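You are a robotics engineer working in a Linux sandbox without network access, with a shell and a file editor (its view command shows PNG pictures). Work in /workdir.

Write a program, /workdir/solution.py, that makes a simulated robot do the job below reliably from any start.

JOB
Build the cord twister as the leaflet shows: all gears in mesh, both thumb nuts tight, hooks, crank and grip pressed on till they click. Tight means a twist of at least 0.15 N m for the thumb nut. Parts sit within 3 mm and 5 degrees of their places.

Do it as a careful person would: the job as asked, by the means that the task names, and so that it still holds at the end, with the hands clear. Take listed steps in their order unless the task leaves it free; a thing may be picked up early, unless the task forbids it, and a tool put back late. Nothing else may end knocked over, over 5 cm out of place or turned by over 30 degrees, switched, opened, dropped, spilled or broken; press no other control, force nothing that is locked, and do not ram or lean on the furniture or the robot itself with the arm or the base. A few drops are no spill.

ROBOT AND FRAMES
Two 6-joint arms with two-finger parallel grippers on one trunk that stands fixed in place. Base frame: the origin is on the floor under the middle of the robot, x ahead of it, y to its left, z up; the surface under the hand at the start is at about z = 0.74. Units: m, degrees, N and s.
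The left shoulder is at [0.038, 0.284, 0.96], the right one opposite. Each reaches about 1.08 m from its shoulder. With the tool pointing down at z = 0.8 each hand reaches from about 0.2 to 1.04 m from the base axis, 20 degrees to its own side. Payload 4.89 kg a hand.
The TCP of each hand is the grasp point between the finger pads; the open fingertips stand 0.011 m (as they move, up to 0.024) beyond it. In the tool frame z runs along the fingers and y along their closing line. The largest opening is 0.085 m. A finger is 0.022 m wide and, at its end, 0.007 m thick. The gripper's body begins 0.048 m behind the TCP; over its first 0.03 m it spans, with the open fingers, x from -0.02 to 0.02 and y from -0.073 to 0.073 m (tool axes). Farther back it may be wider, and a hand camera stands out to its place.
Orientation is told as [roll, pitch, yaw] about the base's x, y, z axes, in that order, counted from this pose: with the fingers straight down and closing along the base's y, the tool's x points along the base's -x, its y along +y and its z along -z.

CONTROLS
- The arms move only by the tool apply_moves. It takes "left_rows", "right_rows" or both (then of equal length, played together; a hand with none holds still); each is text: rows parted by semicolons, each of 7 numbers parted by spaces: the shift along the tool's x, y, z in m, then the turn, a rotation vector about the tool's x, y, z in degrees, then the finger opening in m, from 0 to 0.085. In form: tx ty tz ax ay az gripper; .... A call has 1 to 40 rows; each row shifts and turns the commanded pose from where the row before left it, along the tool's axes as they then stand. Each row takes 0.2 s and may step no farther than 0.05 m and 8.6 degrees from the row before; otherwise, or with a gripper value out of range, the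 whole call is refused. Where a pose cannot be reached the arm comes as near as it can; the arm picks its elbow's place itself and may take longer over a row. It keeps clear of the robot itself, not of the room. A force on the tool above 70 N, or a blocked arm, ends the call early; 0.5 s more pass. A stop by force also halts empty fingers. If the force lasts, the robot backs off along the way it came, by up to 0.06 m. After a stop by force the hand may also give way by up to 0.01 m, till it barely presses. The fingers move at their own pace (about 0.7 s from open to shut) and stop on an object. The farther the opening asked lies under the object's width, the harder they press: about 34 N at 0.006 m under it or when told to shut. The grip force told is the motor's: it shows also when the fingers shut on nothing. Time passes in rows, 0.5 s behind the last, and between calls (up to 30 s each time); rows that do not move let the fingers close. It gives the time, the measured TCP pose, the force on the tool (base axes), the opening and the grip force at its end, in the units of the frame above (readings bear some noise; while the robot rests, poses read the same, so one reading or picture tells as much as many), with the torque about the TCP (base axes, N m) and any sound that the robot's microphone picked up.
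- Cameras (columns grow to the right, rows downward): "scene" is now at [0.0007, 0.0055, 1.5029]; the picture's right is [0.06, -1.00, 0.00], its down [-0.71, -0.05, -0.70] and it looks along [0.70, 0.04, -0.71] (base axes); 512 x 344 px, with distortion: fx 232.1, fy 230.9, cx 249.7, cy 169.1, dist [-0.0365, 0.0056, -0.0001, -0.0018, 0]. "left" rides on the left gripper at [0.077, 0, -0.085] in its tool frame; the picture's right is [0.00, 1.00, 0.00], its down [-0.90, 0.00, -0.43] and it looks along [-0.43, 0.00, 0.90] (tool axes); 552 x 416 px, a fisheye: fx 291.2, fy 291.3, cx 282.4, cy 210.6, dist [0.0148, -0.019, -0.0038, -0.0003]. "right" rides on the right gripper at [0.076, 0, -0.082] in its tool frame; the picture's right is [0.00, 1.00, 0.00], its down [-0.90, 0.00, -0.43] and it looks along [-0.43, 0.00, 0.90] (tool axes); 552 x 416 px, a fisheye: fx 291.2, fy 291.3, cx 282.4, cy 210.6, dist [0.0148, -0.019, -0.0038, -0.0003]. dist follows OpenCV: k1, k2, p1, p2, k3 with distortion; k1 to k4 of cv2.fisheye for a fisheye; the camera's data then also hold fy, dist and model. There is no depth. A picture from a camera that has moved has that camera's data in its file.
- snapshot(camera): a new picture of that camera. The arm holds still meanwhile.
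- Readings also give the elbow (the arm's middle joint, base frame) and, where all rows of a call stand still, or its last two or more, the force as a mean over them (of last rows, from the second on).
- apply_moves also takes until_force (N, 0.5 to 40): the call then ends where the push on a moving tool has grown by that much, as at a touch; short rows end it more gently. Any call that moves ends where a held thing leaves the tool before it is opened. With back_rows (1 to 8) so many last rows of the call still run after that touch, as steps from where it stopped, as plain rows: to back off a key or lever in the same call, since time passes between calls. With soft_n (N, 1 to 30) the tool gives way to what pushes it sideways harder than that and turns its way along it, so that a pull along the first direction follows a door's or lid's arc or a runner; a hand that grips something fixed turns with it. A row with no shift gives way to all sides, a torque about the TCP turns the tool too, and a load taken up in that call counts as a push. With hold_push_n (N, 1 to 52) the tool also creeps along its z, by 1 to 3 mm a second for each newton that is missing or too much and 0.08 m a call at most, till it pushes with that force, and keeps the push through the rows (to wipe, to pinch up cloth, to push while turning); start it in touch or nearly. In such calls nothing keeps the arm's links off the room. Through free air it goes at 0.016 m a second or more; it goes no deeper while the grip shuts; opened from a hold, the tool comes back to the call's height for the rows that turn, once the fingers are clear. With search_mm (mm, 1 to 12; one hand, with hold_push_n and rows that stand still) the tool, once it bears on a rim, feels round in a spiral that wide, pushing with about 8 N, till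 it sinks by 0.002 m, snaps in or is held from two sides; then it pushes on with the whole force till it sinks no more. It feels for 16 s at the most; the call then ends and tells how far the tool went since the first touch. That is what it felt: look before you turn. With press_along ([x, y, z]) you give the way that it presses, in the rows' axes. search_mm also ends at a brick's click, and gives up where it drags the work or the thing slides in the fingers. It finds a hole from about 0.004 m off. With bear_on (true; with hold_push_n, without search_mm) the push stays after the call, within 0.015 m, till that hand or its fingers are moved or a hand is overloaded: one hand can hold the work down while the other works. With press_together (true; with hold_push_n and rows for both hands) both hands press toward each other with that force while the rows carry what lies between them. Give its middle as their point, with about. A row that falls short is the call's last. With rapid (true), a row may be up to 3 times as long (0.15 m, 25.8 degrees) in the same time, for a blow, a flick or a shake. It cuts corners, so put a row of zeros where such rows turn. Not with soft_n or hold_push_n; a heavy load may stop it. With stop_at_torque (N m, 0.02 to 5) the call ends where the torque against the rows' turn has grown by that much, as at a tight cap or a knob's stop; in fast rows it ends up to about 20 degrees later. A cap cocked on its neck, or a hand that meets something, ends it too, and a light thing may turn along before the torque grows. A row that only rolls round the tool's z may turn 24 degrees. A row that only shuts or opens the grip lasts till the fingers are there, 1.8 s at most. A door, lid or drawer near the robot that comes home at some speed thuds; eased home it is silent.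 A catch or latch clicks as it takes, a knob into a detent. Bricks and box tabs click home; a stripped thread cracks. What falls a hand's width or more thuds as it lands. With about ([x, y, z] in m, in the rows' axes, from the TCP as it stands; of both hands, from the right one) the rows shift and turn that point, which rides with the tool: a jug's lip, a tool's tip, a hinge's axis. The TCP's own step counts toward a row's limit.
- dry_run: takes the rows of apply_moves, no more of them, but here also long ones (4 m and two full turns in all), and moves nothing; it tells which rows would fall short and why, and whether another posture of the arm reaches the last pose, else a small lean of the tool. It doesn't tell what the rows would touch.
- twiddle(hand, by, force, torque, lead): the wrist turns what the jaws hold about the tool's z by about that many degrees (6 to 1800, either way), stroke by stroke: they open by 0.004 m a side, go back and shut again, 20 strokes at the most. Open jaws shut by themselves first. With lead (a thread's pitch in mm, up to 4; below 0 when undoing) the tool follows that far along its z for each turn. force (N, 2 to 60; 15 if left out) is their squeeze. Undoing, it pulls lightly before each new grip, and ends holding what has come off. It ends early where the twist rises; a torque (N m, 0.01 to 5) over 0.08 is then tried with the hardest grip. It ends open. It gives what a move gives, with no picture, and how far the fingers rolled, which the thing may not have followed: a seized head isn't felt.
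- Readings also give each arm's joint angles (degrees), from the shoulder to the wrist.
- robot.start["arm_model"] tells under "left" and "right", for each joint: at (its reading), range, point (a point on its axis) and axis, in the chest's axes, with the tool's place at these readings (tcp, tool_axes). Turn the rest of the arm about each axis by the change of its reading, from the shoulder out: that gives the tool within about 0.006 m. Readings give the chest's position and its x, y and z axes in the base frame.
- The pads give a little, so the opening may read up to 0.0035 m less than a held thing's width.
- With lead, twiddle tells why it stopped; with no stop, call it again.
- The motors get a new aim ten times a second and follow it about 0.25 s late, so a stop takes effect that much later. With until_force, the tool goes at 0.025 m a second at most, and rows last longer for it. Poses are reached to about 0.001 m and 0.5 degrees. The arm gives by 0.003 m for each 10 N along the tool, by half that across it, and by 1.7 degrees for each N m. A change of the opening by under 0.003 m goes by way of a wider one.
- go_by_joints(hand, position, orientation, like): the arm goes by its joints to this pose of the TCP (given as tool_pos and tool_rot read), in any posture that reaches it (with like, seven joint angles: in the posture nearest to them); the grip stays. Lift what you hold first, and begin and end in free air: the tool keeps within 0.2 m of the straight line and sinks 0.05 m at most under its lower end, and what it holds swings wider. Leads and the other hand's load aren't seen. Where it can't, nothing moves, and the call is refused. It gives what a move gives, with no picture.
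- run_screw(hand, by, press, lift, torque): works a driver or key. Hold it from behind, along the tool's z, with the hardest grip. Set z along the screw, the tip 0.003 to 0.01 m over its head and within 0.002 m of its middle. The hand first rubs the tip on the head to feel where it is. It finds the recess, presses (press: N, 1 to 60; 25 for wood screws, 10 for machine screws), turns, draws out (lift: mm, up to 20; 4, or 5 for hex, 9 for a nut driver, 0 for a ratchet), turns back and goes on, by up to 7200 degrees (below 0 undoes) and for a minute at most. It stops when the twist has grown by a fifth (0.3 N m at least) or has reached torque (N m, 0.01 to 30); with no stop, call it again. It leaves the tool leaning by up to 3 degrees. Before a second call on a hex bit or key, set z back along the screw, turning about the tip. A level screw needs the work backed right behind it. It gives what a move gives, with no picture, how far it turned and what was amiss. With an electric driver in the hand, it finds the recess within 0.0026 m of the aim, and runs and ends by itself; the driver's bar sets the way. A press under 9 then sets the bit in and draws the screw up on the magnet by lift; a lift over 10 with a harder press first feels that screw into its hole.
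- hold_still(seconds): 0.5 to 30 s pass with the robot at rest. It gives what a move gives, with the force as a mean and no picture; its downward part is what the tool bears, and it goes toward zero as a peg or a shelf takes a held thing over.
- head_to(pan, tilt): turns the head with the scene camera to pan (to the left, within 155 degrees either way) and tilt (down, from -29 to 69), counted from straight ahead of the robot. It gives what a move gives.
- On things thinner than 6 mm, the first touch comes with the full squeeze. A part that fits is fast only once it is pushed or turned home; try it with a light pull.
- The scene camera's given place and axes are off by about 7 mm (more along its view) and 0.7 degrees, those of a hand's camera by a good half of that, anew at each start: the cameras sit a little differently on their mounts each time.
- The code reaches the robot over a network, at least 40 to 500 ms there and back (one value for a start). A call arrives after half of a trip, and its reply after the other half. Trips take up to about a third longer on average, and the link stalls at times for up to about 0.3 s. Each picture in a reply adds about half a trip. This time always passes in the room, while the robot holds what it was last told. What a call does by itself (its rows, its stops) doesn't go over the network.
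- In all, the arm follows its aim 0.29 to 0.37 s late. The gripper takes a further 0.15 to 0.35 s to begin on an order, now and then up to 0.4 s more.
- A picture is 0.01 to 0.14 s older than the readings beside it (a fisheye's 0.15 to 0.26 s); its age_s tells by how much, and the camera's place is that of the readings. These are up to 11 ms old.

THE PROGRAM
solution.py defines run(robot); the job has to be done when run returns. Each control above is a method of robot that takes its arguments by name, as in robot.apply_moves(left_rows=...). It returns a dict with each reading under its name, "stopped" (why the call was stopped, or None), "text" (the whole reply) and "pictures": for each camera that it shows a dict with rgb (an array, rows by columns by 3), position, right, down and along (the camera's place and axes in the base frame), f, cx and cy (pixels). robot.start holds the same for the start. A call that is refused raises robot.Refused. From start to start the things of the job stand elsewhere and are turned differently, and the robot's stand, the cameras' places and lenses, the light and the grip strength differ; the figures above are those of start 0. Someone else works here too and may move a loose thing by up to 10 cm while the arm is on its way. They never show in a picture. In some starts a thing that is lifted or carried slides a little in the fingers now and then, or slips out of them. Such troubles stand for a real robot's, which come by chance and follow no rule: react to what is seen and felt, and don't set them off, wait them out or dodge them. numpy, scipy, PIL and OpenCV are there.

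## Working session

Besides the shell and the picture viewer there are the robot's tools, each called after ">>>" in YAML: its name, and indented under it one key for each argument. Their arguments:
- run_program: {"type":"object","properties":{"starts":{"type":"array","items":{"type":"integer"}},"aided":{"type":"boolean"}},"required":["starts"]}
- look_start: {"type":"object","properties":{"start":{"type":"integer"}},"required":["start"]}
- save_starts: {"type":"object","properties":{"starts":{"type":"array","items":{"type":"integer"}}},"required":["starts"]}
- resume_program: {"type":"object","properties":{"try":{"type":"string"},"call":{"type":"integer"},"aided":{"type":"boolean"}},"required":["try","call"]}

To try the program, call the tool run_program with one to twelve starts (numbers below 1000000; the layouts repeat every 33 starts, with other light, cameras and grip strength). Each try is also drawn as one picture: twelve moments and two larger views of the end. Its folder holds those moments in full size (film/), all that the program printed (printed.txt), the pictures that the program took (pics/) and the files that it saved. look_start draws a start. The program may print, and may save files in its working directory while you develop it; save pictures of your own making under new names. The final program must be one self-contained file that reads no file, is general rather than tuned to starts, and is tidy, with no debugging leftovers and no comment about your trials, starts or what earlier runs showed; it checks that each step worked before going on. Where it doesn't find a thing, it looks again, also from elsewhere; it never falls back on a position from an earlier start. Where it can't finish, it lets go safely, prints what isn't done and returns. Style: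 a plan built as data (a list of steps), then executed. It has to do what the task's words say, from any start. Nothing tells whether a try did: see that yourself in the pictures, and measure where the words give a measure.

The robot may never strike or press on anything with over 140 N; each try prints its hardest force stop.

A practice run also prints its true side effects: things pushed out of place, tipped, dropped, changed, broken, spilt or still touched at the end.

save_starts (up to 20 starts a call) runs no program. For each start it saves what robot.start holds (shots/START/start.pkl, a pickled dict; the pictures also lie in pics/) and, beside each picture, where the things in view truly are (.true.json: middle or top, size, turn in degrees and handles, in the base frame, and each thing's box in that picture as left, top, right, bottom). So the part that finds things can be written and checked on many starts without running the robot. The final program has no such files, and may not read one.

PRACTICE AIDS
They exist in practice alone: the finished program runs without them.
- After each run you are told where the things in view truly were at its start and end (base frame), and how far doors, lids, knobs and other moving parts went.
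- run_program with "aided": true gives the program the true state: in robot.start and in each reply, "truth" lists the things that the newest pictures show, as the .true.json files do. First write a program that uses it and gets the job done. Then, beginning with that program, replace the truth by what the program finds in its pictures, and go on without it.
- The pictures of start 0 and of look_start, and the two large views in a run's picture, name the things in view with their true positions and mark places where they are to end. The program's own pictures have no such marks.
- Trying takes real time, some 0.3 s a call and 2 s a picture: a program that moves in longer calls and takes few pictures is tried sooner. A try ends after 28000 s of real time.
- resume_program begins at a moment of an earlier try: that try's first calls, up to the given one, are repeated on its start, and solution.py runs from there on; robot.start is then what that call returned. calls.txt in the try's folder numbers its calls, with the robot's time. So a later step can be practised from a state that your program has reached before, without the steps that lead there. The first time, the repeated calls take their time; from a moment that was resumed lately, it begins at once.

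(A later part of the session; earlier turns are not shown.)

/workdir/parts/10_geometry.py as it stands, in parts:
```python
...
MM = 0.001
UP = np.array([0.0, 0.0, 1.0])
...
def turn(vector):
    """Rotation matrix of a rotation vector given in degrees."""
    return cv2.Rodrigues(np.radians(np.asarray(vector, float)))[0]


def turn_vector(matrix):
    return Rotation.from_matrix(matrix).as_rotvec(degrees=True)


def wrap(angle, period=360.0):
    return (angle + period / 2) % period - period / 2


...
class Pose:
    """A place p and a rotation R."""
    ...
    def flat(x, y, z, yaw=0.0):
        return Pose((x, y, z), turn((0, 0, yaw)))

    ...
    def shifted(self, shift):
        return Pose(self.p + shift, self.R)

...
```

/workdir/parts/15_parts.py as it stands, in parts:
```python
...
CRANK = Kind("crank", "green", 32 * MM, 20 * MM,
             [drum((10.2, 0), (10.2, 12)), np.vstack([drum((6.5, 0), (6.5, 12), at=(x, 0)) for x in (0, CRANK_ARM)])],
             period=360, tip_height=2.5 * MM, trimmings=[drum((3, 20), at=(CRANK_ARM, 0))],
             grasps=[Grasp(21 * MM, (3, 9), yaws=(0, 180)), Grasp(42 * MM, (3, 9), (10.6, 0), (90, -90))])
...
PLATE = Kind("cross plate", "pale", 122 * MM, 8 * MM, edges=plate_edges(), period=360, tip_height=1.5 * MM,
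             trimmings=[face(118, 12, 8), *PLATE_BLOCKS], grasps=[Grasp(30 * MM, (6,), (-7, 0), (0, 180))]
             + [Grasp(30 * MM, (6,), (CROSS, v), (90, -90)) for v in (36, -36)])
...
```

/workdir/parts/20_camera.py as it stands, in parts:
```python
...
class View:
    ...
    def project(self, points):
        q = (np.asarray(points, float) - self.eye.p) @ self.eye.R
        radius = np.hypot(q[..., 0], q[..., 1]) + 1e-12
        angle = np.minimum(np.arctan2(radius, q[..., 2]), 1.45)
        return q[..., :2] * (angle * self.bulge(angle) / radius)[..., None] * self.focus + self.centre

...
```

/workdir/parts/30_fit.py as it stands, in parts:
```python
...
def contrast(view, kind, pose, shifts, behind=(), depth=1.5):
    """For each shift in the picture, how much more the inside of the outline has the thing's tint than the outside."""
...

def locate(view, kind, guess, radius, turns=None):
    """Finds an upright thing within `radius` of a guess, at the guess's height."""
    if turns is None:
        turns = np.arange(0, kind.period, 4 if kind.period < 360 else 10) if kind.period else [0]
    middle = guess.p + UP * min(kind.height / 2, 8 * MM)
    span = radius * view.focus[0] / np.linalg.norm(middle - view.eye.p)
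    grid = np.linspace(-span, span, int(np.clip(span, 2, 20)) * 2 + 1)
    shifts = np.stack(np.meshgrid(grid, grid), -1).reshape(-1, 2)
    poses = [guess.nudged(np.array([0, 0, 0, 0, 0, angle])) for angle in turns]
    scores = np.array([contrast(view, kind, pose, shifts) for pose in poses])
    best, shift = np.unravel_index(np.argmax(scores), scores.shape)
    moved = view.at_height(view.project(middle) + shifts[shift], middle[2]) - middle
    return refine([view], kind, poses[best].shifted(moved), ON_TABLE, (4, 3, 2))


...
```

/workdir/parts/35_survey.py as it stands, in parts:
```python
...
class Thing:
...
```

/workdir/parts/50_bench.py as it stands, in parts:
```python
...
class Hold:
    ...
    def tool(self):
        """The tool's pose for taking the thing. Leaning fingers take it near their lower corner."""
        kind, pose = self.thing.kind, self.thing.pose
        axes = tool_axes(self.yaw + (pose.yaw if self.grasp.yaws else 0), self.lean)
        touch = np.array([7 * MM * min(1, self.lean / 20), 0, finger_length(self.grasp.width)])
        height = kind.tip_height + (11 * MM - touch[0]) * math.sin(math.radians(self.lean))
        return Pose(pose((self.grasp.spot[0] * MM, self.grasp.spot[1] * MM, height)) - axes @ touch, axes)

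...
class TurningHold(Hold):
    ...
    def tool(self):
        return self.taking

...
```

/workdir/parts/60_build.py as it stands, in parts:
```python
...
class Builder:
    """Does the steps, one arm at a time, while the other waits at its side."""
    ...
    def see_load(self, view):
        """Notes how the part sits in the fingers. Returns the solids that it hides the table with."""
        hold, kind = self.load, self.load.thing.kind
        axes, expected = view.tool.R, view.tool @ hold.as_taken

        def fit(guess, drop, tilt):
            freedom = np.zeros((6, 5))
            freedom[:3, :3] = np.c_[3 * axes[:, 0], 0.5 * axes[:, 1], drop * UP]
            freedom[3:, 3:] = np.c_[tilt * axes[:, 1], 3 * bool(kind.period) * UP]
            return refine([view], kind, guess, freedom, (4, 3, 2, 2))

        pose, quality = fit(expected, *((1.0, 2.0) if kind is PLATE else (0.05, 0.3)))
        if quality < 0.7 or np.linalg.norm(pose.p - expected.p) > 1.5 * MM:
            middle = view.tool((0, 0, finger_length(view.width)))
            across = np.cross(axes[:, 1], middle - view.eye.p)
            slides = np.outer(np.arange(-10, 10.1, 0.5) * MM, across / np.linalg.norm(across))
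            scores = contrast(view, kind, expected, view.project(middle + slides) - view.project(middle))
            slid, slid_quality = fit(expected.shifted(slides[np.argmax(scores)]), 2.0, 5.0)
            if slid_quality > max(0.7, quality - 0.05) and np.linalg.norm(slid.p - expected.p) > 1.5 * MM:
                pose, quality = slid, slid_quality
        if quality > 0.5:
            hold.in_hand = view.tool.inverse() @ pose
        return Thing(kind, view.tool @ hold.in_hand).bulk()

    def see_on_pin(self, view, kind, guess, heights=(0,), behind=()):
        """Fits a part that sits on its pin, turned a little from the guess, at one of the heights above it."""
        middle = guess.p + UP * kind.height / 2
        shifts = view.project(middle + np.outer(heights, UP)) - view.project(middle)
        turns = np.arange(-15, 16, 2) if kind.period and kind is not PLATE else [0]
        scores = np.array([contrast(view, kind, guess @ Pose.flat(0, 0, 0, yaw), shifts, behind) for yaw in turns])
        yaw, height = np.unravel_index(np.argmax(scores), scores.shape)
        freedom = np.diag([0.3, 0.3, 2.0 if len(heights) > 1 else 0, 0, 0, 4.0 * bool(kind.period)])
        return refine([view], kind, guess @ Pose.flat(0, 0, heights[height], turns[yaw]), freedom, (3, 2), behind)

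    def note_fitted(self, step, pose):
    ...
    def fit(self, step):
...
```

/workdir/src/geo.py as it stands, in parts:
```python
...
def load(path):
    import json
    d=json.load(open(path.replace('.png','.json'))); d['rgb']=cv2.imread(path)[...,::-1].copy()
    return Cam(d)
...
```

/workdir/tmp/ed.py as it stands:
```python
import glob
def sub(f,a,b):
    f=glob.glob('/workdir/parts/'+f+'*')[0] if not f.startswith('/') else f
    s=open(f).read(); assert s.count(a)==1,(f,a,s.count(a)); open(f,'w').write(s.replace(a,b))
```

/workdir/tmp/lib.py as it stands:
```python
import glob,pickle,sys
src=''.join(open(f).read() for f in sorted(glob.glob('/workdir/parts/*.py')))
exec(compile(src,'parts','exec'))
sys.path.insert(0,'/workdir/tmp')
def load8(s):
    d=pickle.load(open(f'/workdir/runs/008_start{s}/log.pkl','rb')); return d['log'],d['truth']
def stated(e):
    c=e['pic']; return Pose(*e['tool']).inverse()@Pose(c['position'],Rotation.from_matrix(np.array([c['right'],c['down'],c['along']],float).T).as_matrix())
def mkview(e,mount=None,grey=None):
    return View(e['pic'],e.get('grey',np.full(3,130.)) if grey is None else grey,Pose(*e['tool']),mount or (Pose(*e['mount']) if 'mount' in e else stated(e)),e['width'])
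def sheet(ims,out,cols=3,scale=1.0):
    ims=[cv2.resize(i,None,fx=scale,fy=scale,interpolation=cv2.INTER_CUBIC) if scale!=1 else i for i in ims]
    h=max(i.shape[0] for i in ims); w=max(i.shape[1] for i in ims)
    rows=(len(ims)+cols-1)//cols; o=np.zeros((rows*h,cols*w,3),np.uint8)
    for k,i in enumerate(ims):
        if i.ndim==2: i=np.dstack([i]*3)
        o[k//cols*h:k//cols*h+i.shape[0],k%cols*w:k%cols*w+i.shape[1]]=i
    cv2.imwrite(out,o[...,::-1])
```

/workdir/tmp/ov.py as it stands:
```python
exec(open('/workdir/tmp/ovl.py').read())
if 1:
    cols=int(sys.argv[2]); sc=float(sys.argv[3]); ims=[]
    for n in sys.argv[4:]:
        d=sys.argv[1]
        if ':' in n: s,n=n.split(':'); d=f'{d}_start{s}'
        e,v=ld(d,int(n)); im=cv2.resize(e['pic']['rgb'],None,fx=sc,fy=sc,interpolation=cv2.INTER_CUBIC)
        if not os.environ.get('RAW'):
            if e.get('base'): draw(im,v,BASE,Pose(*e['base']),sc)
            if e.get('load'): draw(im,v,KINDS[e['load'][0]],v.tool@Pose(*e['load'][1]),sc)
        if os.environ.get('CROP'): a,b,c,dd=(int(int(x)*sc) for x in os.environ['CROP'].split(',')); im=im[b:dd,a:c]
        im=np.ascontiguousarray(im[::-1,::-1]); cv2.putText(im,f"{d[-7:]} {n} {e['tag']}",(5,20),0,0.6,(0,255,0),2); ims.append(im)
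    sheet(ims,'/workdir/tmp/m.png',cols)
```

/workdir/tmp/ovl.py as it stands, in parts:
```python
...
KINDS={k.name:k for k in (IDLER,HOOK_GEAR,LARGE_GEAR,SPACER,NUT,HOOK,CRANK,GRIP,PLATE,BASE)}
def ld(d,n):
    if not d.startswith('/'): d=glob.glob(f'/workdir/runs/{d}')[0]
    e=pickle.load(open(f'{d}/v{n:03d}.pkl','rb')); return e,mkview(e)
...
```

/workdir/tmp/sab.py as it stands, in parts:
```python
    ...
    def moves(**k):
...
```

View /workdir/tmp/m.png

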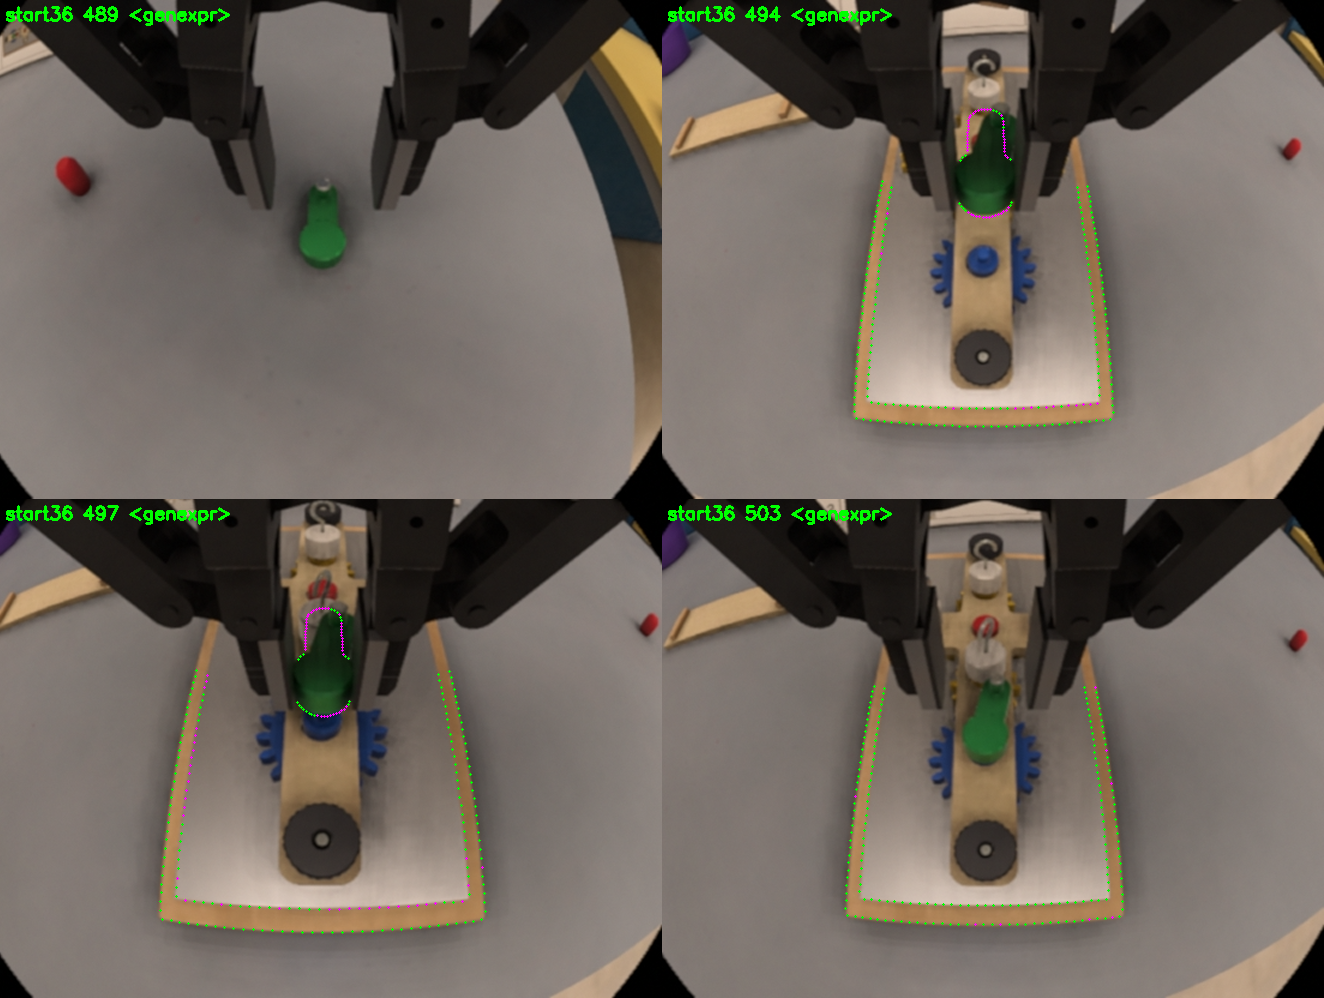

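```bash
cd /workdir/tmp; cp -r ../parts parts_016; cat ovl.py; python3 - <<'E'
from ed import sub
sub('30','''def locate(view, kind, guess, radius, turns=None):''','''def best_match(view, kind, guess, middle, moves, behind=()):
    """The guess, turned a little about its axis and shifted by one of the moves, so that it fits the picture best."""
    shifts = view.project(middle + moves) - view.project(middle)
    turns = np.arange(-21, 22, 2) if kind.period and kind is not PLATE else [0]
    poses = [guess @ Pose.flat(0, 0, 0, yaw) for yaw in turns if abs(yaw) <= kind.period / 2 + 1]
    scores = np.array([contrast(view, kind, pose, shifts, behind) for pose in poses])
    best, move = np.unravel_index(np.argmax(scores), scores.shape)
    return poses[best].shifted(moves[move])


def locate(view, kind, guess, radius, turns=None):''')
sub('60','''            scores = contrast(view, kind, expected, view.project(middle + slides) - view.project(middle))
            slid, slid_quality = fit(expected.shifted(slides[np.argmax(scores)]), 2.0, 5.0)
            if slid_quality > max(0.7, quality - 0.05) and np.linalg.norm(slid.p - expected.p) > 1.5 * MM:
                pose, quality = slid, slid_quality
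''','''            slid, slid_quality = fit(best_match(view, kind, expected, middle, slides), 2.0, 5.0)
            turned = kind.period and abs(wrap(slid.yaw - expected.yaw, kind.period)) > 5
            if slid_quality > max(0.7, quality - 0.05) and (turned or np.linalg.norm(slid.p - expected.p) > 1.5 * MM):
                pose, quality = slid, slid_quality
''')
sub('60','''        middle = guess.p + UP * kind.height / 2
        shifts = view.project(middle + np.outer(heights, UP)) - view.project(middle)
        turns = np.arange(-15, 16, 2) if kind.period and kind is not PLATE else [0]
        scores = np.array([contrast(view, kind, guess @ Pose.flat(0, 0, 0, yaw), shifts, behind) for yaw in turns])
        yaw, height = np.unravel_index(np.argmax(scores), scores.shape)
        freedom = np.diag([0.3, 0.3, 2.0 if len(heights) > 1 else 0, 0, 0, 4.0 * bool(kind.period)])
        return refine([view], kind, guess @ Pose.flat(0, 0, heights[height], turns[yaw]), freedom, (3, 2), behind)
''','''        guess = best_match(view, kind, guess, guess.p + UP * kind.height / 2, np.outer(heights, UP), behind)
        freedom = np.diag([0.3, 0.3, 2.0 if len(heights) > 1 else 0, 0, 0, 4.0 * bool(kind.period)])
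        return refine([view], kind, guess, freedom, (3, 2), behind)
''')
E
cat > sl.py <<'E'
# replay see_load on saved pictures
exec(open('/workdir/tmp/ovl.py').read())
import types
np.set_printoptions(precision=1,suppress=True,linewidth=200)
_r=refine; calls=[]
def refine(*a,**k):
    r=_r(*a,**k); calls.append(r); return r
for d in sorted(glob.glob('/workdir/runs/'+sys.argv[1])):
    for f in sorted(glob.glob(d+'/v*.pkl')):
        e=pickle.load(open(f,'rb'))
        if not e.get('load') or e['width']>.05 : continue
        n=e['call']; log=[l for l in open(d+'/log.txt') if l.split()[:1]==[str(n)] and 'inhand' in l]
        if len(log)<2: continue
        e,v=ld(d.split('/')[-1],n); kind=KINDS[e['load'][0]]
        hold=types.SimpleNamespace(thing=Thing(kind,Pose()),as_taken=Pose(*e['load'][1]),in_hand=Pose(*e['load'][1]))
        b=types.SimpleNamespace(load=hold); calls.clear()
        Builder.see_load(b,v); ex=v.tool@hold.as_taken; p=v.tool@hold.in_hand
        which=[k for k,c in enumerate(calls) if np.allclose(c[0].p,p.p) and np.allclose(c[0].R,p.R)]
        print(d[-11:],n,'%-11s'%kind.name,which,' | '.join('%s y %.0f t %.0f q %.2f'%((c[0].p-ex.p)@v.tool.R*1000,wrap(c[0].yaw-ex.yaw),c[0].tilt,c[1]) for c in calls))
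E
export OMP_NUM_THREADS=1; python3 sl.py '01[3-6]_start*' > sl.txt; wc -l sl.txt; grep -v "hook  \|nut  \|spacer\|grip" sl.txt | head -90
```

```text
# overlay: tmp/ov.py DIR cols scale n...
exec(open('/workdir/tmp/lib.py').read())
import os
KINDS={k.name:k for k in (IDLER,HOOK_GEAR,LARGE_GEAR,SPACER,NUT,HOOK,CRANK,GRIP,PLATE,BASE)}
def ld(d,n):
    if not d.startswith('/'): d=glob.glob(f'/workdir/runs/{d}')[0]
    e=pickle.load(open(f'{d}/v{n:03d}.pkl','rb')); return e,mkview(e)
def draw(im,v,kind,pose,sc,behind=()):
    pts,px,nr,real=m=match_edges(v,kind,pose,2,behind)
    if len(pts):
        for a,r in zip(v.project(pose(pts))[::2],(real&(np.abs(((v.project(pose(pts))-px)*nr).sum(1))<1))[::2]): cv2.circle(im,tuple(((a+.5)*sc).astype(int)),1,(0,255,0) if r else (255,0,255),-1)
128 sl.txt
/013_start1 94 hook gear   [0] [-0.   0.4 -0. ] y -0 t 0 q 0.63 | [ 0.1  0.4 -0.4] y -0 t 1 q 0.64
/013_start1 267 cross plate [0] [-0.1  0.3 -0.6] y 0 t 0 q 0.58 | [-0.1  0.3 -0.6] y 0 t 0 q 0.58
/013_start1 270 cross plate [0] [-0.1  0.3 -0.6] y 0 t 0 q 0.57 | [-0.1  0.3 -0.6] y 0 t 0 q 0.58
013_start10 294 cross plate [0] [ 0.4  0.1 -0.4] y 0 t 0 q 0.67 | [ 0.4  0.1 -0.4] y 0 t 0 q 0.67
013_start16 217 cross plate [0] [ 0.1 -0.3 -0.3] y 0 t 0 q 0.69 | [ 0.1 -0.3 -0.3] y 0 t 0 q 0.69
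/013_start2 138 hook gear   [0] [-0.3  0.   0. ] y 0 t 0 q 0.65 | [-0.5  0.   0.2] y 0 t 0 q 0.65
/013_start3 130 hook gear   [] [ 0.2 -0.1  0. ] y -1 t 0 q 0.47 | [-0.5  0.   0.9] y -0 t 0 q 0.48
/013_start3 283 cross plate [0] [-0.2  0.  -0.4] y 0 t 0 q 0.65 | [-0.2  0.  -0.5] y 0 t 0 q 0.66
/013_start4 127 hook gear   [0] [ 0.6  0.2 -0. ] y 0 t 0 q 0.58 | [ 0.6  0.2 -0.1] y 0 t 0 q 0.58
/013_start4 352 cross plate [0] [-0.2  0.1  0.4] y -0 t 1 q 0.66 | [-0.2  0.1  0.4] y -0 t 1 q 0.66
/013_start4 355 cross plate [0] [-0.2  0.1  0.4] y -0 t 0 q 0.70 | [-0.2  0.1  0.4] y 0 t 0 q 0.70
/013_start6 229 large gear  [1] [1.2 0.1 0. ] y 2 t 0 q 0.64 | [-0.4  0.3  3.2] y 2 t 0 q 0.98
/013_start6 232 large gear  [1] [1.1 0.1 0. ] y 2 t 0 q 0.51 | [-0.6  0.3  3.5] y 2 t 0 q 0.94
/013_start7 93 hook gear   [] [0.1 0.1 0. ] y 0 t 0 q 0.50 | [-0.4  0.1  0.6] y 0 t 0 q 0.51
/013_start9 120 hook gear   [0] [ 0.2 -0.   0. ] y -4 t 0 q 0.58 | [-0.5 -0.1  1.2] y -4 t 0 q 0.60
014_start11 91 hook gear   [0] [0.3 0.1 0. ] y -0 t 0 q 0.67 | [ 0.3  0.  -0.1] y -0 t 1 q 0.68
/015_start0 443 cross plate [0] [ 0.  -0.1 -0.1] y 0 t 0 q 0.68 | [ 0.  -0.1 -0.1] y 0 t 0 q 0.68
015_start11 125 hook gear   [0] [ 0. -0. -0.] y 0 t 0 q 0.61 | [ 0.1 -0.  -0.3] y 0 t 1 q 0.61
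015_start11 389 cross plate [0] [ 0.1  0.1 -0.5] y -0 t 0 q 0.67 | [ 0.1  0.1 -0.6] y -0 t 0 q 0.67
/015_start5 88 hook gear   [0] [-0.6  0.   0. ] y 0 t 0 q 0.59 | [-0.8  0.   0.3] y 0 t 0 q 0.59
/015_start5 425 cross plate [1] [-0.1  0.   3.3] y -0 t 1 q 0.77 | [-0.1  0.   3.3] y -0 t 1 q 0.78
/015_start5 428 cross plate [1] [-0.2  0.   3.3] y -0 t 1 q 0.80 | [-0.2  0.   3.4] y -0 t 1 q 0.80
/015_start8 385 cross plate [0] [-0.  -0.1  0.1] y -0 t 1 q 0.69 | [-0.  -0.1  0.1] y -0 t 1 q 0.68
016_start34 101 hook gear   [0] [-0.3  0.4 -0. ] y -1 t 0 q 0.57 | [ 0.2  0.5 -0.8] y -0 t 0 q 0.57
016_start34 219 cross plate [0] [-0.3  0.5 -0.9] y 0 t 0 q 0.56 | [-0.3  0.5 -1. ] y 0 t 0 q 0.56
016_start34 222 cross plate [0] [-0.2  0.5 -1. ] y 0 t 0 q 0.62 | [-0.2  0.5 -1.1] y 0 t 0 q 0.63
016_start36 176 hook gear   [0] [-0.2  0.2  0. ] y 0 t 0 q 0.53 | [-0.4  0.2  0. ] y 0 t 1 q 0.54
016_start36 208 hook gear   [1] [1.8 0.2 0. ] y 2 t 0 q 0.58 | [-0.4  0.2  4.3] y 2 t 0 q 0.98
016_start36 211 hook gear   [1] [1.9 0.2 0. ] y 2 t 1 q 0.63 | [-0.3  0.2  4. ] y 2 t 0 q 0.95
016_start36 258 large gear  [1] [1.7 0.3 0. ] y 1 t 0 q 0.67 | [-0.   0.7  3.6] y 2 t 0 q 0.91
016_start36 261 large gear  [1] [1.5 0.3 0. ] y 1 t 0 q 0.48 | [-0.4  0.6  4. ] y 2 t 1 q 0.90
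016_start36 357 cross plate [0] [ 0.3  0.2 -1.4] y -0 t 0 q 0.67 | [ 0.4  0.2 -1.5] y -0 t 0 q 0.68
016_start36 494 crank       [1] [-0.8  0.1  0. ] y -2 t 0 q 0.43 | [-1.5  0.1  1.5] y -12 t 2 q 0.89
016_start36 497 crank       [1] [-0.5  0.1  0. ] y -2 t 0 q 0.46 | [-0.9  0.2  1. ] y -12 t 2 q 0.92
016_start37 99 hook gear   [] [0.1 0.5 0. ] y -0 t 0 q 0.49 | [-0.3  0.5  0.4] y -0 t 0 q 0.47
016_start37 262 cross plate [0] [ 0.1  0.6 -0. ] y -0 t 1 q 0.63 | [ 0.1  0.6 -0.1] y -0 t 1 q 0.62
016_start38 88 hook gear   [0] [-0.4  0.1 -0. ] y 0 t 0 q 0.65 | [-0.1  0.1 -0.3] y 0 t 1 q 0.64
016_start38 231 cross plate [0] [-0.1  0.  -0.6] y -0 t 1 q 0.62 | [-0.1  0.  -0.7] y -0 t 1 q 0.63
016_start38 366 crank       [] [-0.2  0.   0. ] y 3 t 0 q 0.33 | [ 0.7 -0.1 -1.2] y 11 t 3 q 0.45
016_start38 369 crank       [] [-0.1  0.2  0. ] y 1 t 0 q 0.30 | [ 0.4  0.1 -0.4] y -20 t 3 q 0.39
016_start38 376 crank       [0] [ 0.3 -0.   0. ] y 0 t 0 q 0.60 | [ 0.  -0.   0.7] y 0 t 3 q 0.71
016_start38 379 crank       [1] [0.3 0.1 0. ] y -1 t 0 q 0.58 | [0.6 0.  1.4] y 0 t 11 q 0.81
016_start39 98 hook gear   [0] [0. 0. 0.] y 1 t 0 q 0.55 | [-0.4 -0.   0.5] y 0 t 1 q 0.55
016_start40 125 hook gear   [0] [-0.1 -0.1 -0. ] y -0 t 0 q 0.60 | [-0.  -0.1 -0.3] y -0 t 0 q 0.60
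016_start41 295 cross plate [0] [ 0.2 -0.2 -0.9] y 0 t 1 q 0.69 | [ 0.2 -0.2 -1. ] y 0 t 1 q 0.70
016_start42 54 idler gear  [1] [ 2.3 -0.1  0. ] y -2 t 0 q 0.48 | [-0.6 -0.1  5. ] y -2 t 1 q 0.95
016_start42 57 idler gear  [1] [2.2 0.2 0. ] y -1 t 0 q 0.47 | [-0.6 -0.1  5. ] y -2 t 0 q 0.97
016_start42 88 hook gear   [0] [-0.3  0.  -0. ] y -0 t 0 q 0.58 | [-0.2  0.  -0.3] y -1 t 0 q 0.59
016_start43 103 hook gear   [0] [-0.  0.  0.] y -1 t 0 q 0.56 | [-0.2  0.1  0.1] y -1 t 1 q 0.56
```

```bash
cd /workdir/tmp; grep  "hook  \|nut  \|spacer\|grip" sl.txt | cut -c1-130 | head -90; CROP=176,190,396,416 python3 ov.py 016_start38 4 1.5 366 369 376 379
```

```text
/013_start1 339 cord hook   [0] [-0.   0.3  0. ] y -0 t 0 q 0.84
/013_start1 357 cord hook   [0] [-0.1  0.2  0. ] y -0 t 0 q 0.70
/013_start1 360 cord hook   [0] [-0.1  0.1 -0. ] y -0 t 0 q 0.78
/013_start1 375 cord hook   [0] [-0.4  0.3  0. ] y -0 t 0 q 0.85
/013_start1 378 cord hook   [0] [-0.3  0.2 -0. ] y -0 t 0 q 0.87
/013_start1 393 cord hook   [0] [-0.1  0.3  0. ] y -0 t 0 q 0.83
/013_start1 432 crank grip  [0] [-0.8  0.4  0. ] y 0 t 0 q 0.68 | [ 0.8  0.2 -2.6] y -0 t 7 q 0.59
013_start10 364 cord hook   [0] [-0.3  0.1 -0. ] y 0 t 0 q 0.90
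013_start10 367 cord hook   [0] [-0.3  0.  -0. ] y 0 t 3 q 0.85
013_start10 382 cord hook   [0] [-0.1  0.1  0. ] y -0 t 0 q 0.88
013_start10 385 cord hook   [0] [-0.1  0.1  0. ] y -0 t 0 q 0.90
013_start10 400 cord hook   [0] [-0.2  0.1  0. ] y 0 t 0 q 0.82
013_start10 403 cord hook   [0] [-0.2  0.   0. ] y -0 t 0 q 0.88
013_start10 430 cord hook   [0] [0.3 0.  0. ] y -0 t 0 q 0.85
013_start12 417 cord hook   [0] [-0.3  0.1  0. ] y 0 t 0 q 0.81
013_start12 420 cord hook   [0] [-0.2  0.2  0. ] y -0 t 0 q 0.87
013_start12 467 cord hook   [0] [-0.1  0.1  0. ] y -0 t 0 q 0.85
013_start12 470 cord hook   [0] [-0.1  0.   0. ] y 0 t 0 q 0.93
013_start12 485 cord hook   [0] [-0.1 -0.   0. ] y -0 t 0 q 0.87
013_start12 488 cord hook   [0] [-0.1  0.  -0. ] y 0 t 0 q 0.90
013_start12 517 cord hook   [0] [0.1 0.1 0. ] y 0 t 0 q 0.85
013_start12 520 cord hook   [0] [0.2 0.2 0. ] y -0 t 0 q 0.89
013_start16 314 cord hook   [0] [-0.1  0.1 -0. ] y 0 t 0 q 0.82
013_start16 317 cord hook   [0] [-0.   0.1  0. ] y 0 t 0 q 0.79
013_start16 332 cord hook   [0] [-0.   0.1  0. ] y -0 t 0 q 0.75
013_start16 350 cord hook   [0] [0.4 0.2 0. ] y 0 t 0 q 0.82
013_start16 353 cord hook   [0] [0.3 0.1 0. ] y 0 t 0 q 0.94
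013_start16 380 cord hook   [0] [-0.6  0.1  0. ] y 0 t 0 q 0.82
013_start16 383 cord hook   [0] [-0.6  0.1  0. ] y -0 t 0 q 0.89
013_start16 431 crank grip  [0] [-0.2 -0.  -0. ] y -0 t 0 q 0.56 | [ 0.6  0.7 -3.2] y -0 t 7 q 0.31
/013_start2 323 cord hook   [0] [-0.   0.2  0. ] y 0 t 0 q 0.84
/013_start2 326 cord hook   [0] [0.1 0.2 0. ] y 0 t 0 q 0.90
/013_start2 341 cord hook   [0] [0.1 0.4 0. ] y 0 t 0 q 0.76
/013_start2 344 cord hook   [0] [0.1 0.3 0. ] y -0 t 0 q 0.87
/013_start2 360 cord hook   [0] [-0.1  0.4  0. ] y 0 t 0 q 0.79
/013_start2 363 cord hook   [0] [-0.   0.3  0. ] y -0 t 0 q 0.86
/013_start2 390 cord hook   [0] [-0.   0.3  0. ] y 0 t 0 q 0.78
/013_start2 393 cord hook   [0] [0.1 0.2 0. ] y -0 t 0 q 0.77
/013_start3 353 cord hook   [0] [-0.1  0.   0. ] y 0 t 0 q 0.80
/013_start3 371 cord hook   [0] [-0.   0.1  0. ] y -0 t 0 q 0.78
/013_start3 374 cord hook   [0] [-0.1  0.2  0. ] y -0 t 0 q 0.88
/013_start3 389 cord hook   [0] [-0.1  0.   0. ] y -0 t 0 q 0.83
/013_start3 392 cord hook   [0] [0. 0. 0.] y 0 t 0 q 0.86
/013_start3 407 cord hook   [0] [-0.2  0.   0. ] y 0 t 0 q 0.86
/013_start3 446 crank grip  [0] [ 0.2 -0.1  0. ] y -0 t 0 q 0.61 | [ 1.7  0.3 -3.5] y 0 t 11 q 0.69
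/013_start4 422 cord hook   [0] [0.2 0.2 0. ] y -0 t 0 q 0.83
/013_start4 425 cord hook   [0] [0.2 0.1 0. ] y -0 t 0 q 0.82
/013_start4 440 cord hook   [0] [-0.1 -0.   0. ] y 0 t 0 q 0.78
/013_start4 443 cord hook   [0] [-0.3 -0.2  0. ] y 0 t 0 q 0.83
/013_start4 458 cord hook   [0] [-0.   0.1  0. ] y 0 t 0 q 0.80
/013_start4 461 cord hook   [0] [0.  0.1 0. ] y 0 t 0 q 0.85
/013_start4 476 cord hook   [0] [-0.   0.2  0. ] y -0 t 0 q 0.83
/013_start4 479 cord hook   [0] [0.1 0.1 0. ] y 0 t 0 q 0.81
/013_start7 302 cord hook   [0] [-0.3 -0.   0. ] y 0 t 0 q 0.90
/013_start7 305 cord hook   [0] [-0.3 -0.   0. ] y 0 t 0 q 0.87
/013_start7 320 cord hook   [0] [ 0.1 -0.2  0. ] y -0 t 0 q 0.91
/013_start7 323 cord hook   [0] [ 0.1 -0.1  0. ] y -0 t 0 q 0.93
/013_start7 338 cord hook   [0] [ 0.2 -0.1  0. ] y 0 t 0 q 0.80
/013_start7 341 cord hook   [0] [ 0.2 -0.2  0. ] y 0 t 0 q 0.87
/013_start7 356 cord hook   [0] [-0.6 -0.1  0. ] y 0 t 0 q 0.87
/013_start7 359 cord hook   [0] [-0.5 -0.   0. ] y 0 t 0 q 0.93
/013_start9 346 cord hook   [0] [0.1 0.  0. ] y 0 t 0 q 0.76
/013_start9 349 cord hook   [0] [ 0.  -0.1  0. ] y 0 t 0 q 0.81
/013_start9 364 cord hook   [0] [ 0.5 -0.   0. ] y -0 t 0 q 0.85
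/013_start9 367 cord hook   [0] [ 0.5 -0.1  0. ] y -0 t 0 q 0.79
/013_start9 382 cord hook   [0] [-0.3 -0.1  0. ] y 0 t 0 q 0.80
/013_start9 385 cord hook   [0] [-0.3 -0.1  0. ] y 0 t 0 q 0.88
/013_start9 412 cord hook   [0] [ 0.1 -0.1  0. ] y 0 t 0 q 0.89
/013_start9 415 cord hook   [0] [ 0.  -0.2  0. ] y -0 t 0 q 0.84
/015_start5 701 crank grip  [0] [-0.3 -0.  -0. ] y -0 t 0 q 0.52 | [ 0.5  0.  -1.1] y 0 t 2 q 0.59
/015_start5 704 crank grip  [0] [-0.5 -0.2 -0. ] y -0 t 0 q 0.54 | [ 0.3  0.1 -1.4] y 0 t 3 q 0.50
016_start34 305 cord hook   [0] [0.1 0.2 0. ] y -0 t 0 q 0.64 | [-0.1  0.2  0.3] y -0 t 1 q 0.65
016_start36 514 crank grip  [0] [ 0.7  0.1 -0. ] y 0 t 0 q 0.66 | [0.4 0.1 0.5] y 0 t 0 q 0.67
016_start37 349 cord hook   [0] [-0.3  0.3  0. ] y -0 t 0 q 0.70 | [-0.5  0.3 -0.1] y -0 t 2 q 0.77
016_start37 417 crank grip  [0] [ 0.   0.4 -0. ] y 0 t 0 q 0.63 | [ 0.1  0.4 -0.1] y 0 t 0 q 0.61
016_start39 464 crank grip  [0] [-0.7 -0.2  0. ] y -0 t 0 q 0.69 | [-0.9 -0.1  0. ] y 0 t 1 q 0.67
016_start40 411 crank grip  [0] [-0.8  0.1 -0. ] y -0 t 0 q 0.60 | [ 0.4 -0.6 -2.9] y -0 t 6 q 0.58
016_start41 476 crank grip  [0] [-0.3 -0.2  0. ] y 0 t 0 q 0.58 | [-0.3 -0.2 -0.1] y 0 t 0 q 0.59
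016_start42 506 crank grip  [0] [-0.5 -0.1 -0. ] y 0 t 0 q 0.67 | [ 0.1 -0.1 -0.4] y 0 t 5 q 0.81
```

View /workdir/tmp/m.png

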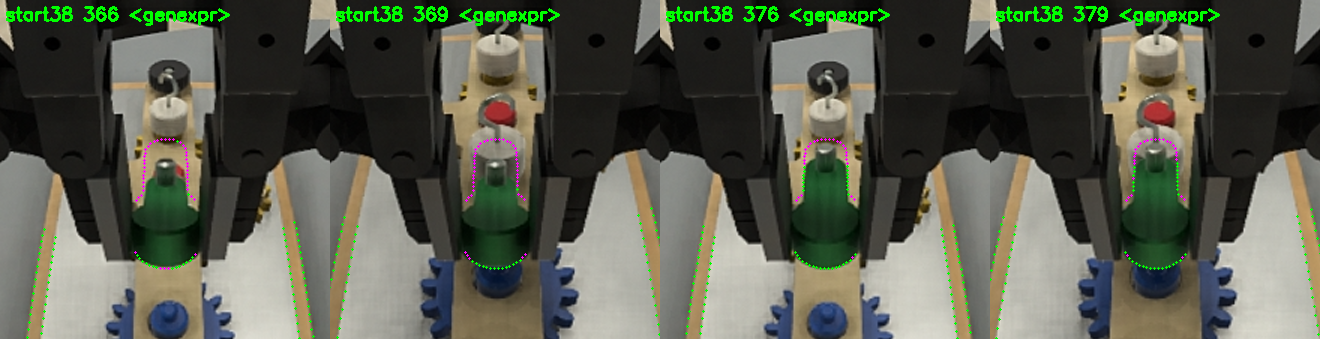

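```bash
cd /workdir/tmp; python3 - <<'E'
from ed import sub
sub('60','''            slid, slid_quality = fit(best_match(view, kind, expected, middle, slides), 2.0, 5.0)
            turned = kind.period and abs(wrap(slid.yaw - expected.yaw, kind.period)) > 5
''','''            guesses = [Pose(expected.p, turn(tilt * axes[:, 1]) @ expected.R)
                       for tilt in (range(-30, 31, 10) if kind is CRANK else [0])]
            slid, slid_quality = max((fit(best_match(view, kind, guess, middle, slides), 2.0, 5.0) for guess in guesses),
                                     key=quality_of)
            turned = kind.period and np.linalg.norm(turn_vector(slid.R @ expected.R.T)) > 5
''')
sub('37','''    quality_of = lambda fit: fit[1]
''','')
sub('30','''def outline(view, kind, pose, behind=()):''','''def quality_of(fit):
    """A fit is a pose and its quality."""
    return fit[1]


def outline(view, kind, pose, behind=()):''')
sub('35','key=lambda fit: fit[1], default','key=quality_of, default')
E
sed -i "s/if len(log)<2: continue/if len(log)<int(os.environ.get('N',2)) or os.environ.get('K',e['load'][0])!=e['load'][0]: continue/" sl.py
export OMP_NUM_THREADS=1; N=1 K=crank python3 sl.py '01[3-6]_start*' | cut -c1-330
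```

```text
/013_start1 411 crank       [0] [-0.6  0.3  0. ] y 1 t 0 q 0.84
/013_start1 414 crank       [0] [-0.3  0.3  0. ] y 0 t 0 q 0.86
013_start10 448 crank       [0] [ 0.6 -0.  -0. ] y -0 t 0 q 0.78
013_start10 451 crank       [0] [ 0.4  0.  -0. ] y -0 t 0 q 0.80
013_start12 535 crank       [0] [0.2 0.3 0. ] y -0 t 0 q 0.80
013_start12 538 crank       [0] [0.1 0.3 0. ] y 0 t 0 q 0.83
013_start16 410 crank       [0] [ 0.3 -0.1 -0. ] y 1 t 0 q 0.80
013_start16 413 crank       [0] [ 0.3 -0.1 -0. ] y 1 t 0 q 0.81
/013_start2 408 crank       [0] [0.6 0.4 0. ] y -1 t 0 q 0.90
/013_start2 411 crank       [0] [0.6 0.5 0. ] y -2 t 0 q 0.92
/013_start3 425 crank       [0] [-0.7  0.1 -0. ] y -0 t 0 q 0.88
/013_start3 428 crank       [0] [-0.5 -0.  -0. ] y 0 t 0 q 0.95
/013_start4 494 crank       [0] [-0.5  0.1  0. ] y -0 t 0 q 0.84
/013_start4 497 crank       [0] [-0.3  0.1  0. ] y -0 t 0 q 0.89
/013_start7 386 crank       [0] [ 0.2 -0.2  0. ] y 1 t 0 q 0.82
/013_start7 389 crank       [0] [ 0.2 -0.1  0. ] y 1 t 0 q 0.86
/013_start9 443 crank       [0] [ 0.8 -0.   0. ] y 0 t 0 q 0.79
/013_start9 446 crank       [0] [ 0.4 -0.1  0. ] y 0 t 0 q 0.80
/015_start0 797 crank       [0] [-0.1  0.  -0. ] y -1 t 0 q 0.81
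/015_start0 800 crank       [0] [-0.1  0.  -0. ] y -1 t 0 q 0.98
015_start11 943 crank       [0] [-0.5 -0.1  0. ] y 0 t 0 q 0.84
015_start11 946 crank       [0] [-0.3 -0.1  0. ] y 0 t 0 q 0.89
/015_start5 673 crank       [0] [-0.8  0.   0. ] y -0 t 0 q 0.80
/015_start5 676 crank       [0] [-0.6  0.1  0. ] y -0 t 0 q 0.78
/015_start8 825 crank       [0] [-0.2 -0.1  0. ] y -0 t 0 q 0.88
/015_start8 828 crank       [0] [-0.1 -0.1  0. ] y -0 t 0 q 0.88
016_start33 345 crank       [0] [-0.7 -0.1  0. ] y -0 t 0 q 0.85
016_start33 348 crank       [0] [-0.6 -0.1  0. ] y -0 t 0 q 0.82
016_start34 356 crank       [0] [-0.4  0.1  0. ] y 0 t 0 q 0.91
016_start34 359 crank       [0] [-0.3  0.1  0. ] y 0 t 0 q 0.86
016_start35 366 crank       [0] [0.5 0.2 0. ] y -0 t 0 q 0.81
016_start35 369 crank       [0] [0.4 0.2 0. ] y -0 t 0 q 0.87
016_start36 494 crank       [3] [-0.8  0.1  0. ] y -2 t 0 q 0.43 | [ 0.9  0.3 -6. ] y -19 t 31 q 0.90 | [-0.8  0.3 -2. ] y -16 t 20 q 0.87 | [-1.7  0.2  1.9] y -12 t 1 q 0.91 | [-1.5  0.1  1.5] y -12 t 2 q 0.89 | [-1.2  0.1  1.3] y -12 t 3 q 0.91 | [-0.6  0.1  1.5] y -10 t 11 q 0.80 | [-0.   0.2  1. ] y -10 t 13 q 0.77
016_start36 497 crank       [4] [-0.5  0.1  0. ] y -2 t 0 q 0.46 | [ 1.1  0.3 -5.4] y -19 t 28 q 0.88 | [-0.5  0.2 -2.1] y -16 t 17 q 0.88 | [-1.1  0.2  1.2] y -12 t 1 q 0.91 | [-0.9  0.2  1. ] y -12 t 2 q 0.92 | [-0.7  0.2  0.8] y -12 t 3 q 0.88 | [0.3 0.3 0.4] y -11 t 11 q 0.82 | [ 1.   0.4 -0.2] y -10 t 13 q 0.77
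016_start37 397 crank       [0] [-0.8  0.5  0. ] y -0 t 0 q 0.86
016_start37 400 crank       [0] [-0.6  0.5  0. ] y -0 t 0 q 0.88
016_start38 366 crank       [7] [-0.2  0.   0. ] y 3 t 0 q 0.33 | [-0.6 -0.1 -1. ] y 12 t 29 q 0.34 | [-0.6 -0.  -1.5] y 13 t 18 q 0.41 | [ 0.1 -0.1 -0.5] y 12 t 1 q 0.45 | [ 0.7 -0.1 -1.2] y 11 t 3 q 0.45 | [ 1.6 -0.1 -0.7] y 9 t 14 q 0.44 | [1.2 0.1 2. ] y 1 t 22 q 0.70 | [ 1.9 -0.1  2.2] y 1 t 27 q 0.85
016_start38 369 crank       [7] [-0.1  0.2  0. ] y 1 t 0 q 0.30 | [-0.5  0.3 -0.8] y -7 t 28 q 0.31 | [-0.9 -0.  -0.9] y 19 t 20 q 0.39 | [-0.7  0.3 -0.2] y -7 t 9 q 0.29 | [ 0.4  0.1 -0.4] y -20 t 3 q 0.39 | [0.3 0.1 3.6] y 0 t 21 q 0.68 | [0.4 0.1 3.4] y -0 t 21 q 0.70 | [1.5 0.  3.2] y 0 t 27 q 0.88
016_start38 376 crank       [5] [ 0.3 -0.   0. ] y 0 t 0 q 0.60 | [-1.   0.2 -0.3] y 2 t 25 q 0.55 | [-2.6  0.   3. ] y 0 t 16 q 0.59 | [-0.4 -0.   1.4] y 0 t 2 q 0.71 | [ 0.  -0.   0.7] y 0 t 3 q 0.71 | [ 1.2 -0.   0.7] y 0 t 13 q 0.86 | [ 1.2 -0.   2.7] y 2 t 21 q 0.70 | [ 1.8 -0.   1.9] y 2 t 23 q 0.73
016_start38 379 crank       [5] [0.3 0.1 0. ] y -1 t 0 q 0.58 | [-0.3 -0.1 -1.4] y -5 t 28 q 0.49 | [-2.7 -0.   3.4] y -0 t 15 q 0.56 | [-2.3  0.   3.7] y -0 t 8 q 0.60 | [0.6 0.  1.4] y 0 t 11 q 0.81 | [1.1 0.  0.9] y 0 t 12 q 0.84 | [ 1.5 -0.   2.3] y 2 t 21 q 0.70 | [ 1.9 -0.   1.8] y 1 t 22 q 0.73
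016_start38 394 crank       [0] [-0.8  0.1  0. ] y -1 t 0 q 0.84
016_start38 397 crank       [0] [-0.7  0.1  0. ] y -1 t 0 q 0.84
016_start39 444 crank       [0] [ 0.4 -0.1 -0. ] y -0 t 0 q 0.94
016_start39 447 crank       [0] [ 0.3 -0.1  0. ] y -0 t 0 q 0.91
016_start40 380 crank       [0] [-0.1  0.   0. ] y 0 t 0 q 0.90
016_start40 383 crank       [0] [-0.3 -0.2 -0. ] y -0 t 0 q 0.89
016_start41 456 crank       [0] [ 0.1 -0.  -0. ] y 0 t 0 q 0.76
016_start41 459 crank       [0] [-0.1 -0.1 -0. ] y 0 t 0 q 0.84
016_start42 486 crank       [0] [ 0.5 -0.1  0. ] y -0 t 0 q 0.85
016_start42 489 crank       [0] [ 0.3 -0.1  0. ] y -1 t 0 q 0.87
016_start43 467 crank       [0] [-0.2  0.2 -0. ] y 0 t 0 q 0.89
016_start43 470 crank       [0] [-0.3  0.1  0. ] y 0 t 0 q 0.87
016_start44 381 crank       [0] [ 0.1  0.  -0. ] y 0 t 0 q 0.85
016_start44 384 crank       [0] [ 0.1 -0.2 -0. ] y -1 t 0 q 0.77
```

```bash
cd /workdir/tmp; python3 - <<'E'
from ed import sub
sub('60','''                                     key=quality_of)
''','''                                     key=lambda option: option[1] - 0.004 * option[0].tilt)
''')
E
cd ../runs; sed -n '/STEP 8 cross/,/STEP 9/p' 016_start36/log.txt | cut -c1-260 | head -50; for s in 41 42; do echo; sed -n '/STEP 8 cross/,/STEP 9/p' 016_start$s/log.txt | cut -c1-260 | head -40; done
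```

```text
 301  615 STEP 8 cross plate
 301  615  take left cross plate [947.8 138.7 740. ] twist 84 lean -55 merit -22.9
 307  630 TROUBLE the fingers did not get down to the cross plate
 338  694   INSPECT cross plate [932.6 137.1 756. ] -> q 0.99 tilt 0 z 17 None
 338  694 SURVEY 9 [(' hook', 814, -525), (' grip', 832, -456), ('b nut', 843, -403), ('b nut', 627, -598), (' hook', 711, -363), ('crank', 801, -611), (' hook', 921, -290), (' hook', 663, -351), ('plate', 932, 137)]
 338  694 STEP 8 cross plate
 338  694  take left cross plate [932.1 137.7 756. ] twist -84 lean 8 merit 7.9
 341  703     sight cross plate [-0.1 -0.5  0. ] q 0.96
 343  708     held [-4.7 -0.  26.5] 30.0 42.9
 348  724  let go [739.6 100.  740.1] lean 8 twist 151
 349  726  take left cross plate [739.6 100.  740. ] twist -29 lean 0 merit 9.8
 352  733     sight cross plate [ 0.8 -0.7  0. ] q 0.98
 354  739     held [ 6.9  0.  25.7] 30.1 43.1
 357  745     inhand cross plate [ 0.3  0.2 -1.4] yaw -0.1 tilt 0.3 q 0.67
 357  745     inhand cross plate [ 0.4  0.2 -1.5] yaw -0.1 tilt 0.3 q 0.68
 357  745     see_base base [-0.2  0.8  0. ] yaw -0.2 tilt 0.0 q 1.00
 360  748     inhand cross plate [ 0.2  0.2 -1.2] yaw 0.1 tilt 0.3 q 0.77
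 360  748     see_base base [-0.  -0.1  0. ] yaw 0.1 tilt 0.0 q 1.00
 362  755  lower True [0.2 0.  1.4] twist -159
 364  757  let go [ 788.8 -107.5  772.7] lean 0 twist -159
 366  760     see_base base [0.  0.1 0. ] yaw -0.1 tilt 0.0 q 1.00
 366  760     see_on_pin cross plate [0.1 0.4 0. ] yaw 0.0 tilt 0.0 q 0.65
 366  760  seated True
 366  760 STEP 9 thumb nut

 235  507 STEP 8 cross plate
 235  507  take left cross plate [917.9 255.  756. ] twist -87 lean 0 merit 4.0
 240  517     sight cross plate [1.  0.2 0. ] q 1.00
 242  524     held [-6.5 -0.  24.9] 29.9 26.6
 247  539  let go [669.7  19.4 739.8] lean 0 twist 98
 248  541  take right cross plate [669.7  19.4 740. ] twist 50 lean 0 merit 9.7
 253  552     sight cross plate [0.6 0.3 0. ] q 1.00
 255  558     held [-6.8  0.  25.5] 30.4 27.0
 256  561    > ['stopped in row 8 (right hand): the held thing left the tool; the commanded pose is now the measured one'] [0.1 0.4 0.5] 0.0
 256  561 TROUBLE the cross plate slipped from the fingers
 285  623   INSPECT cross plate [666.1  18.7 740. ] -> q 1.00 tilt 0 z -1 None
 285  623 SURVEY 9 [('b nut', 714, -41), (' grip', 736, -464), (' hook', 938, -361), ('crank', 969, -244), (' hook', 680, -367), (' hook', 832, -403), ('b nut', 730, -558), (' hook', 997, -188), ('plate', 666, 17)]
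 285  623 STEP 8 cross plate
 285  623  take right cross plate [666.   17.9 740. ] twist 52 lean 0 merit 9.7
 290  635     sight cross plate [0.2 0.2 0. ] q 0.99
 292  641     held [-7.4 -0.  25.6] 29.9 26.7
 295  648     inhand cross plate [ 0.2 -0.2 -0.9] yaw 0.1 tilt 0.6 q 0.69
 295  648     inhand cross plate [ 0.2 -0.2 -1. ] yaw 0.1 tilt 0.6 q 0.70
 295  648     see_base base [-0.5 -0.9  0. ] yaw -0.0 tilt 0.0 q 1.00
 298  652     inhand cross plate [ 0.2 -0.2 -0.6] yaw 0.1 tilt 0.4 q 0.80
 298  652     see_base base [ 0.5 -0.1  0. ] yaw -0.0 tilt 0.0 q 0.99
 300  660  lower True [0.1 0.2 0.7] twist -112
 302  663  let go [844.1 -59.2 772. ] lean 0 twist -112
 304  665     see_base base [-0.2  0.1  0. ] yaw 0.0 tilt 0.0 q 0.99
 304  665     see_on_pin cross plate [ 0.2 -0.3  0. ] yaw -0.1 tilt 0.0 q 0.69
 304  665  seated True
 304  665 STEP 9 thumb nut

 212  432 STEP 8 cross plate
 212  432  take left cross plate [965.7 162.  756. ] twist -6 lean 4 merit 5.2
 217  442     sight cross plate [ 0.4 -0.3  0. ] q 1.00
 219  448     held [-34.8  25.   28.4] 30.3 37.2
 220  451    > ['stopped in row 9 (left hand): the held thing left the tool; the commanded pose is now the measured one'] [ 0.1 -0.5  0.3] 0.0
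 220  451 TROUBLE the cross plate slipped from the fingers
 251  519   INSPECT cross plate [948.9 165.9 756. ] -> q 0.98 tilt 0 z 16 None
 251  519 SURVEY 9 [('b nut', 667, -263), (' hook', 944, -477), (' grip', 708, -645), ('crank', 1017, -146), ('b nut', 707, -360), (' hook', 1025, -281), (' hook', 793, -336), (' hook', 948, -395), ('plate', 949, 165)]
 251  519 STEP 8 cross plate
 251  519  take left cross plate [949.3 165.3 756. ] twist -6 lean 0 merit 7.0
 254  527     sight cross plate [-0.3 -0.1  0. ] q 0.99
 256  534     held [-35.4  24.9  25.6] 30.2 37.7
 261  548  let go [769.9  59.6 740.1] lean 0 twist 152
 262  551  take right cross plate [769.9  59.6 740. ] twist 20 lean 0 merit 9.9
 267  562     sight cross plate [-0. -0.  0.] q 1.00
 269  569     held [-6.2 -0.  25.5] 29.9 37.8
 272  575     inhand cross plate [-0.1 -0.1 -0.3] yaw 0.1 tilt 0.7 q 0.74
 272  575     see_base base [-0.4 -0.6  0. ] yaw -0.1 tilt 0.0 q 1.00
 275  578     inhand cross plate [-0.  -0.1 -0.3] yaw 0.1 tilt 0.2 q 0.77
 275  578     see_base base [0.5 0.  0. ] yaw -0.0 tilt 0.0 q 1.00
 277  586  lower True [0.2 0.6 0.1] twist -98
 279  589  let go [ 835.3 -154.9  771.4] lean 1 twist -98
 281  592     see_base base [-0.2 -0.   0. ] yaw 0.0 tilt 0.0 q 1.00
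 281  592     see_on_pin cross plate [0.3 0.6 0. ] yaw -0.1 tilt 0.0 q 0.73
 281  592  seated True
 281  592 STEP 9 thumb nut
```

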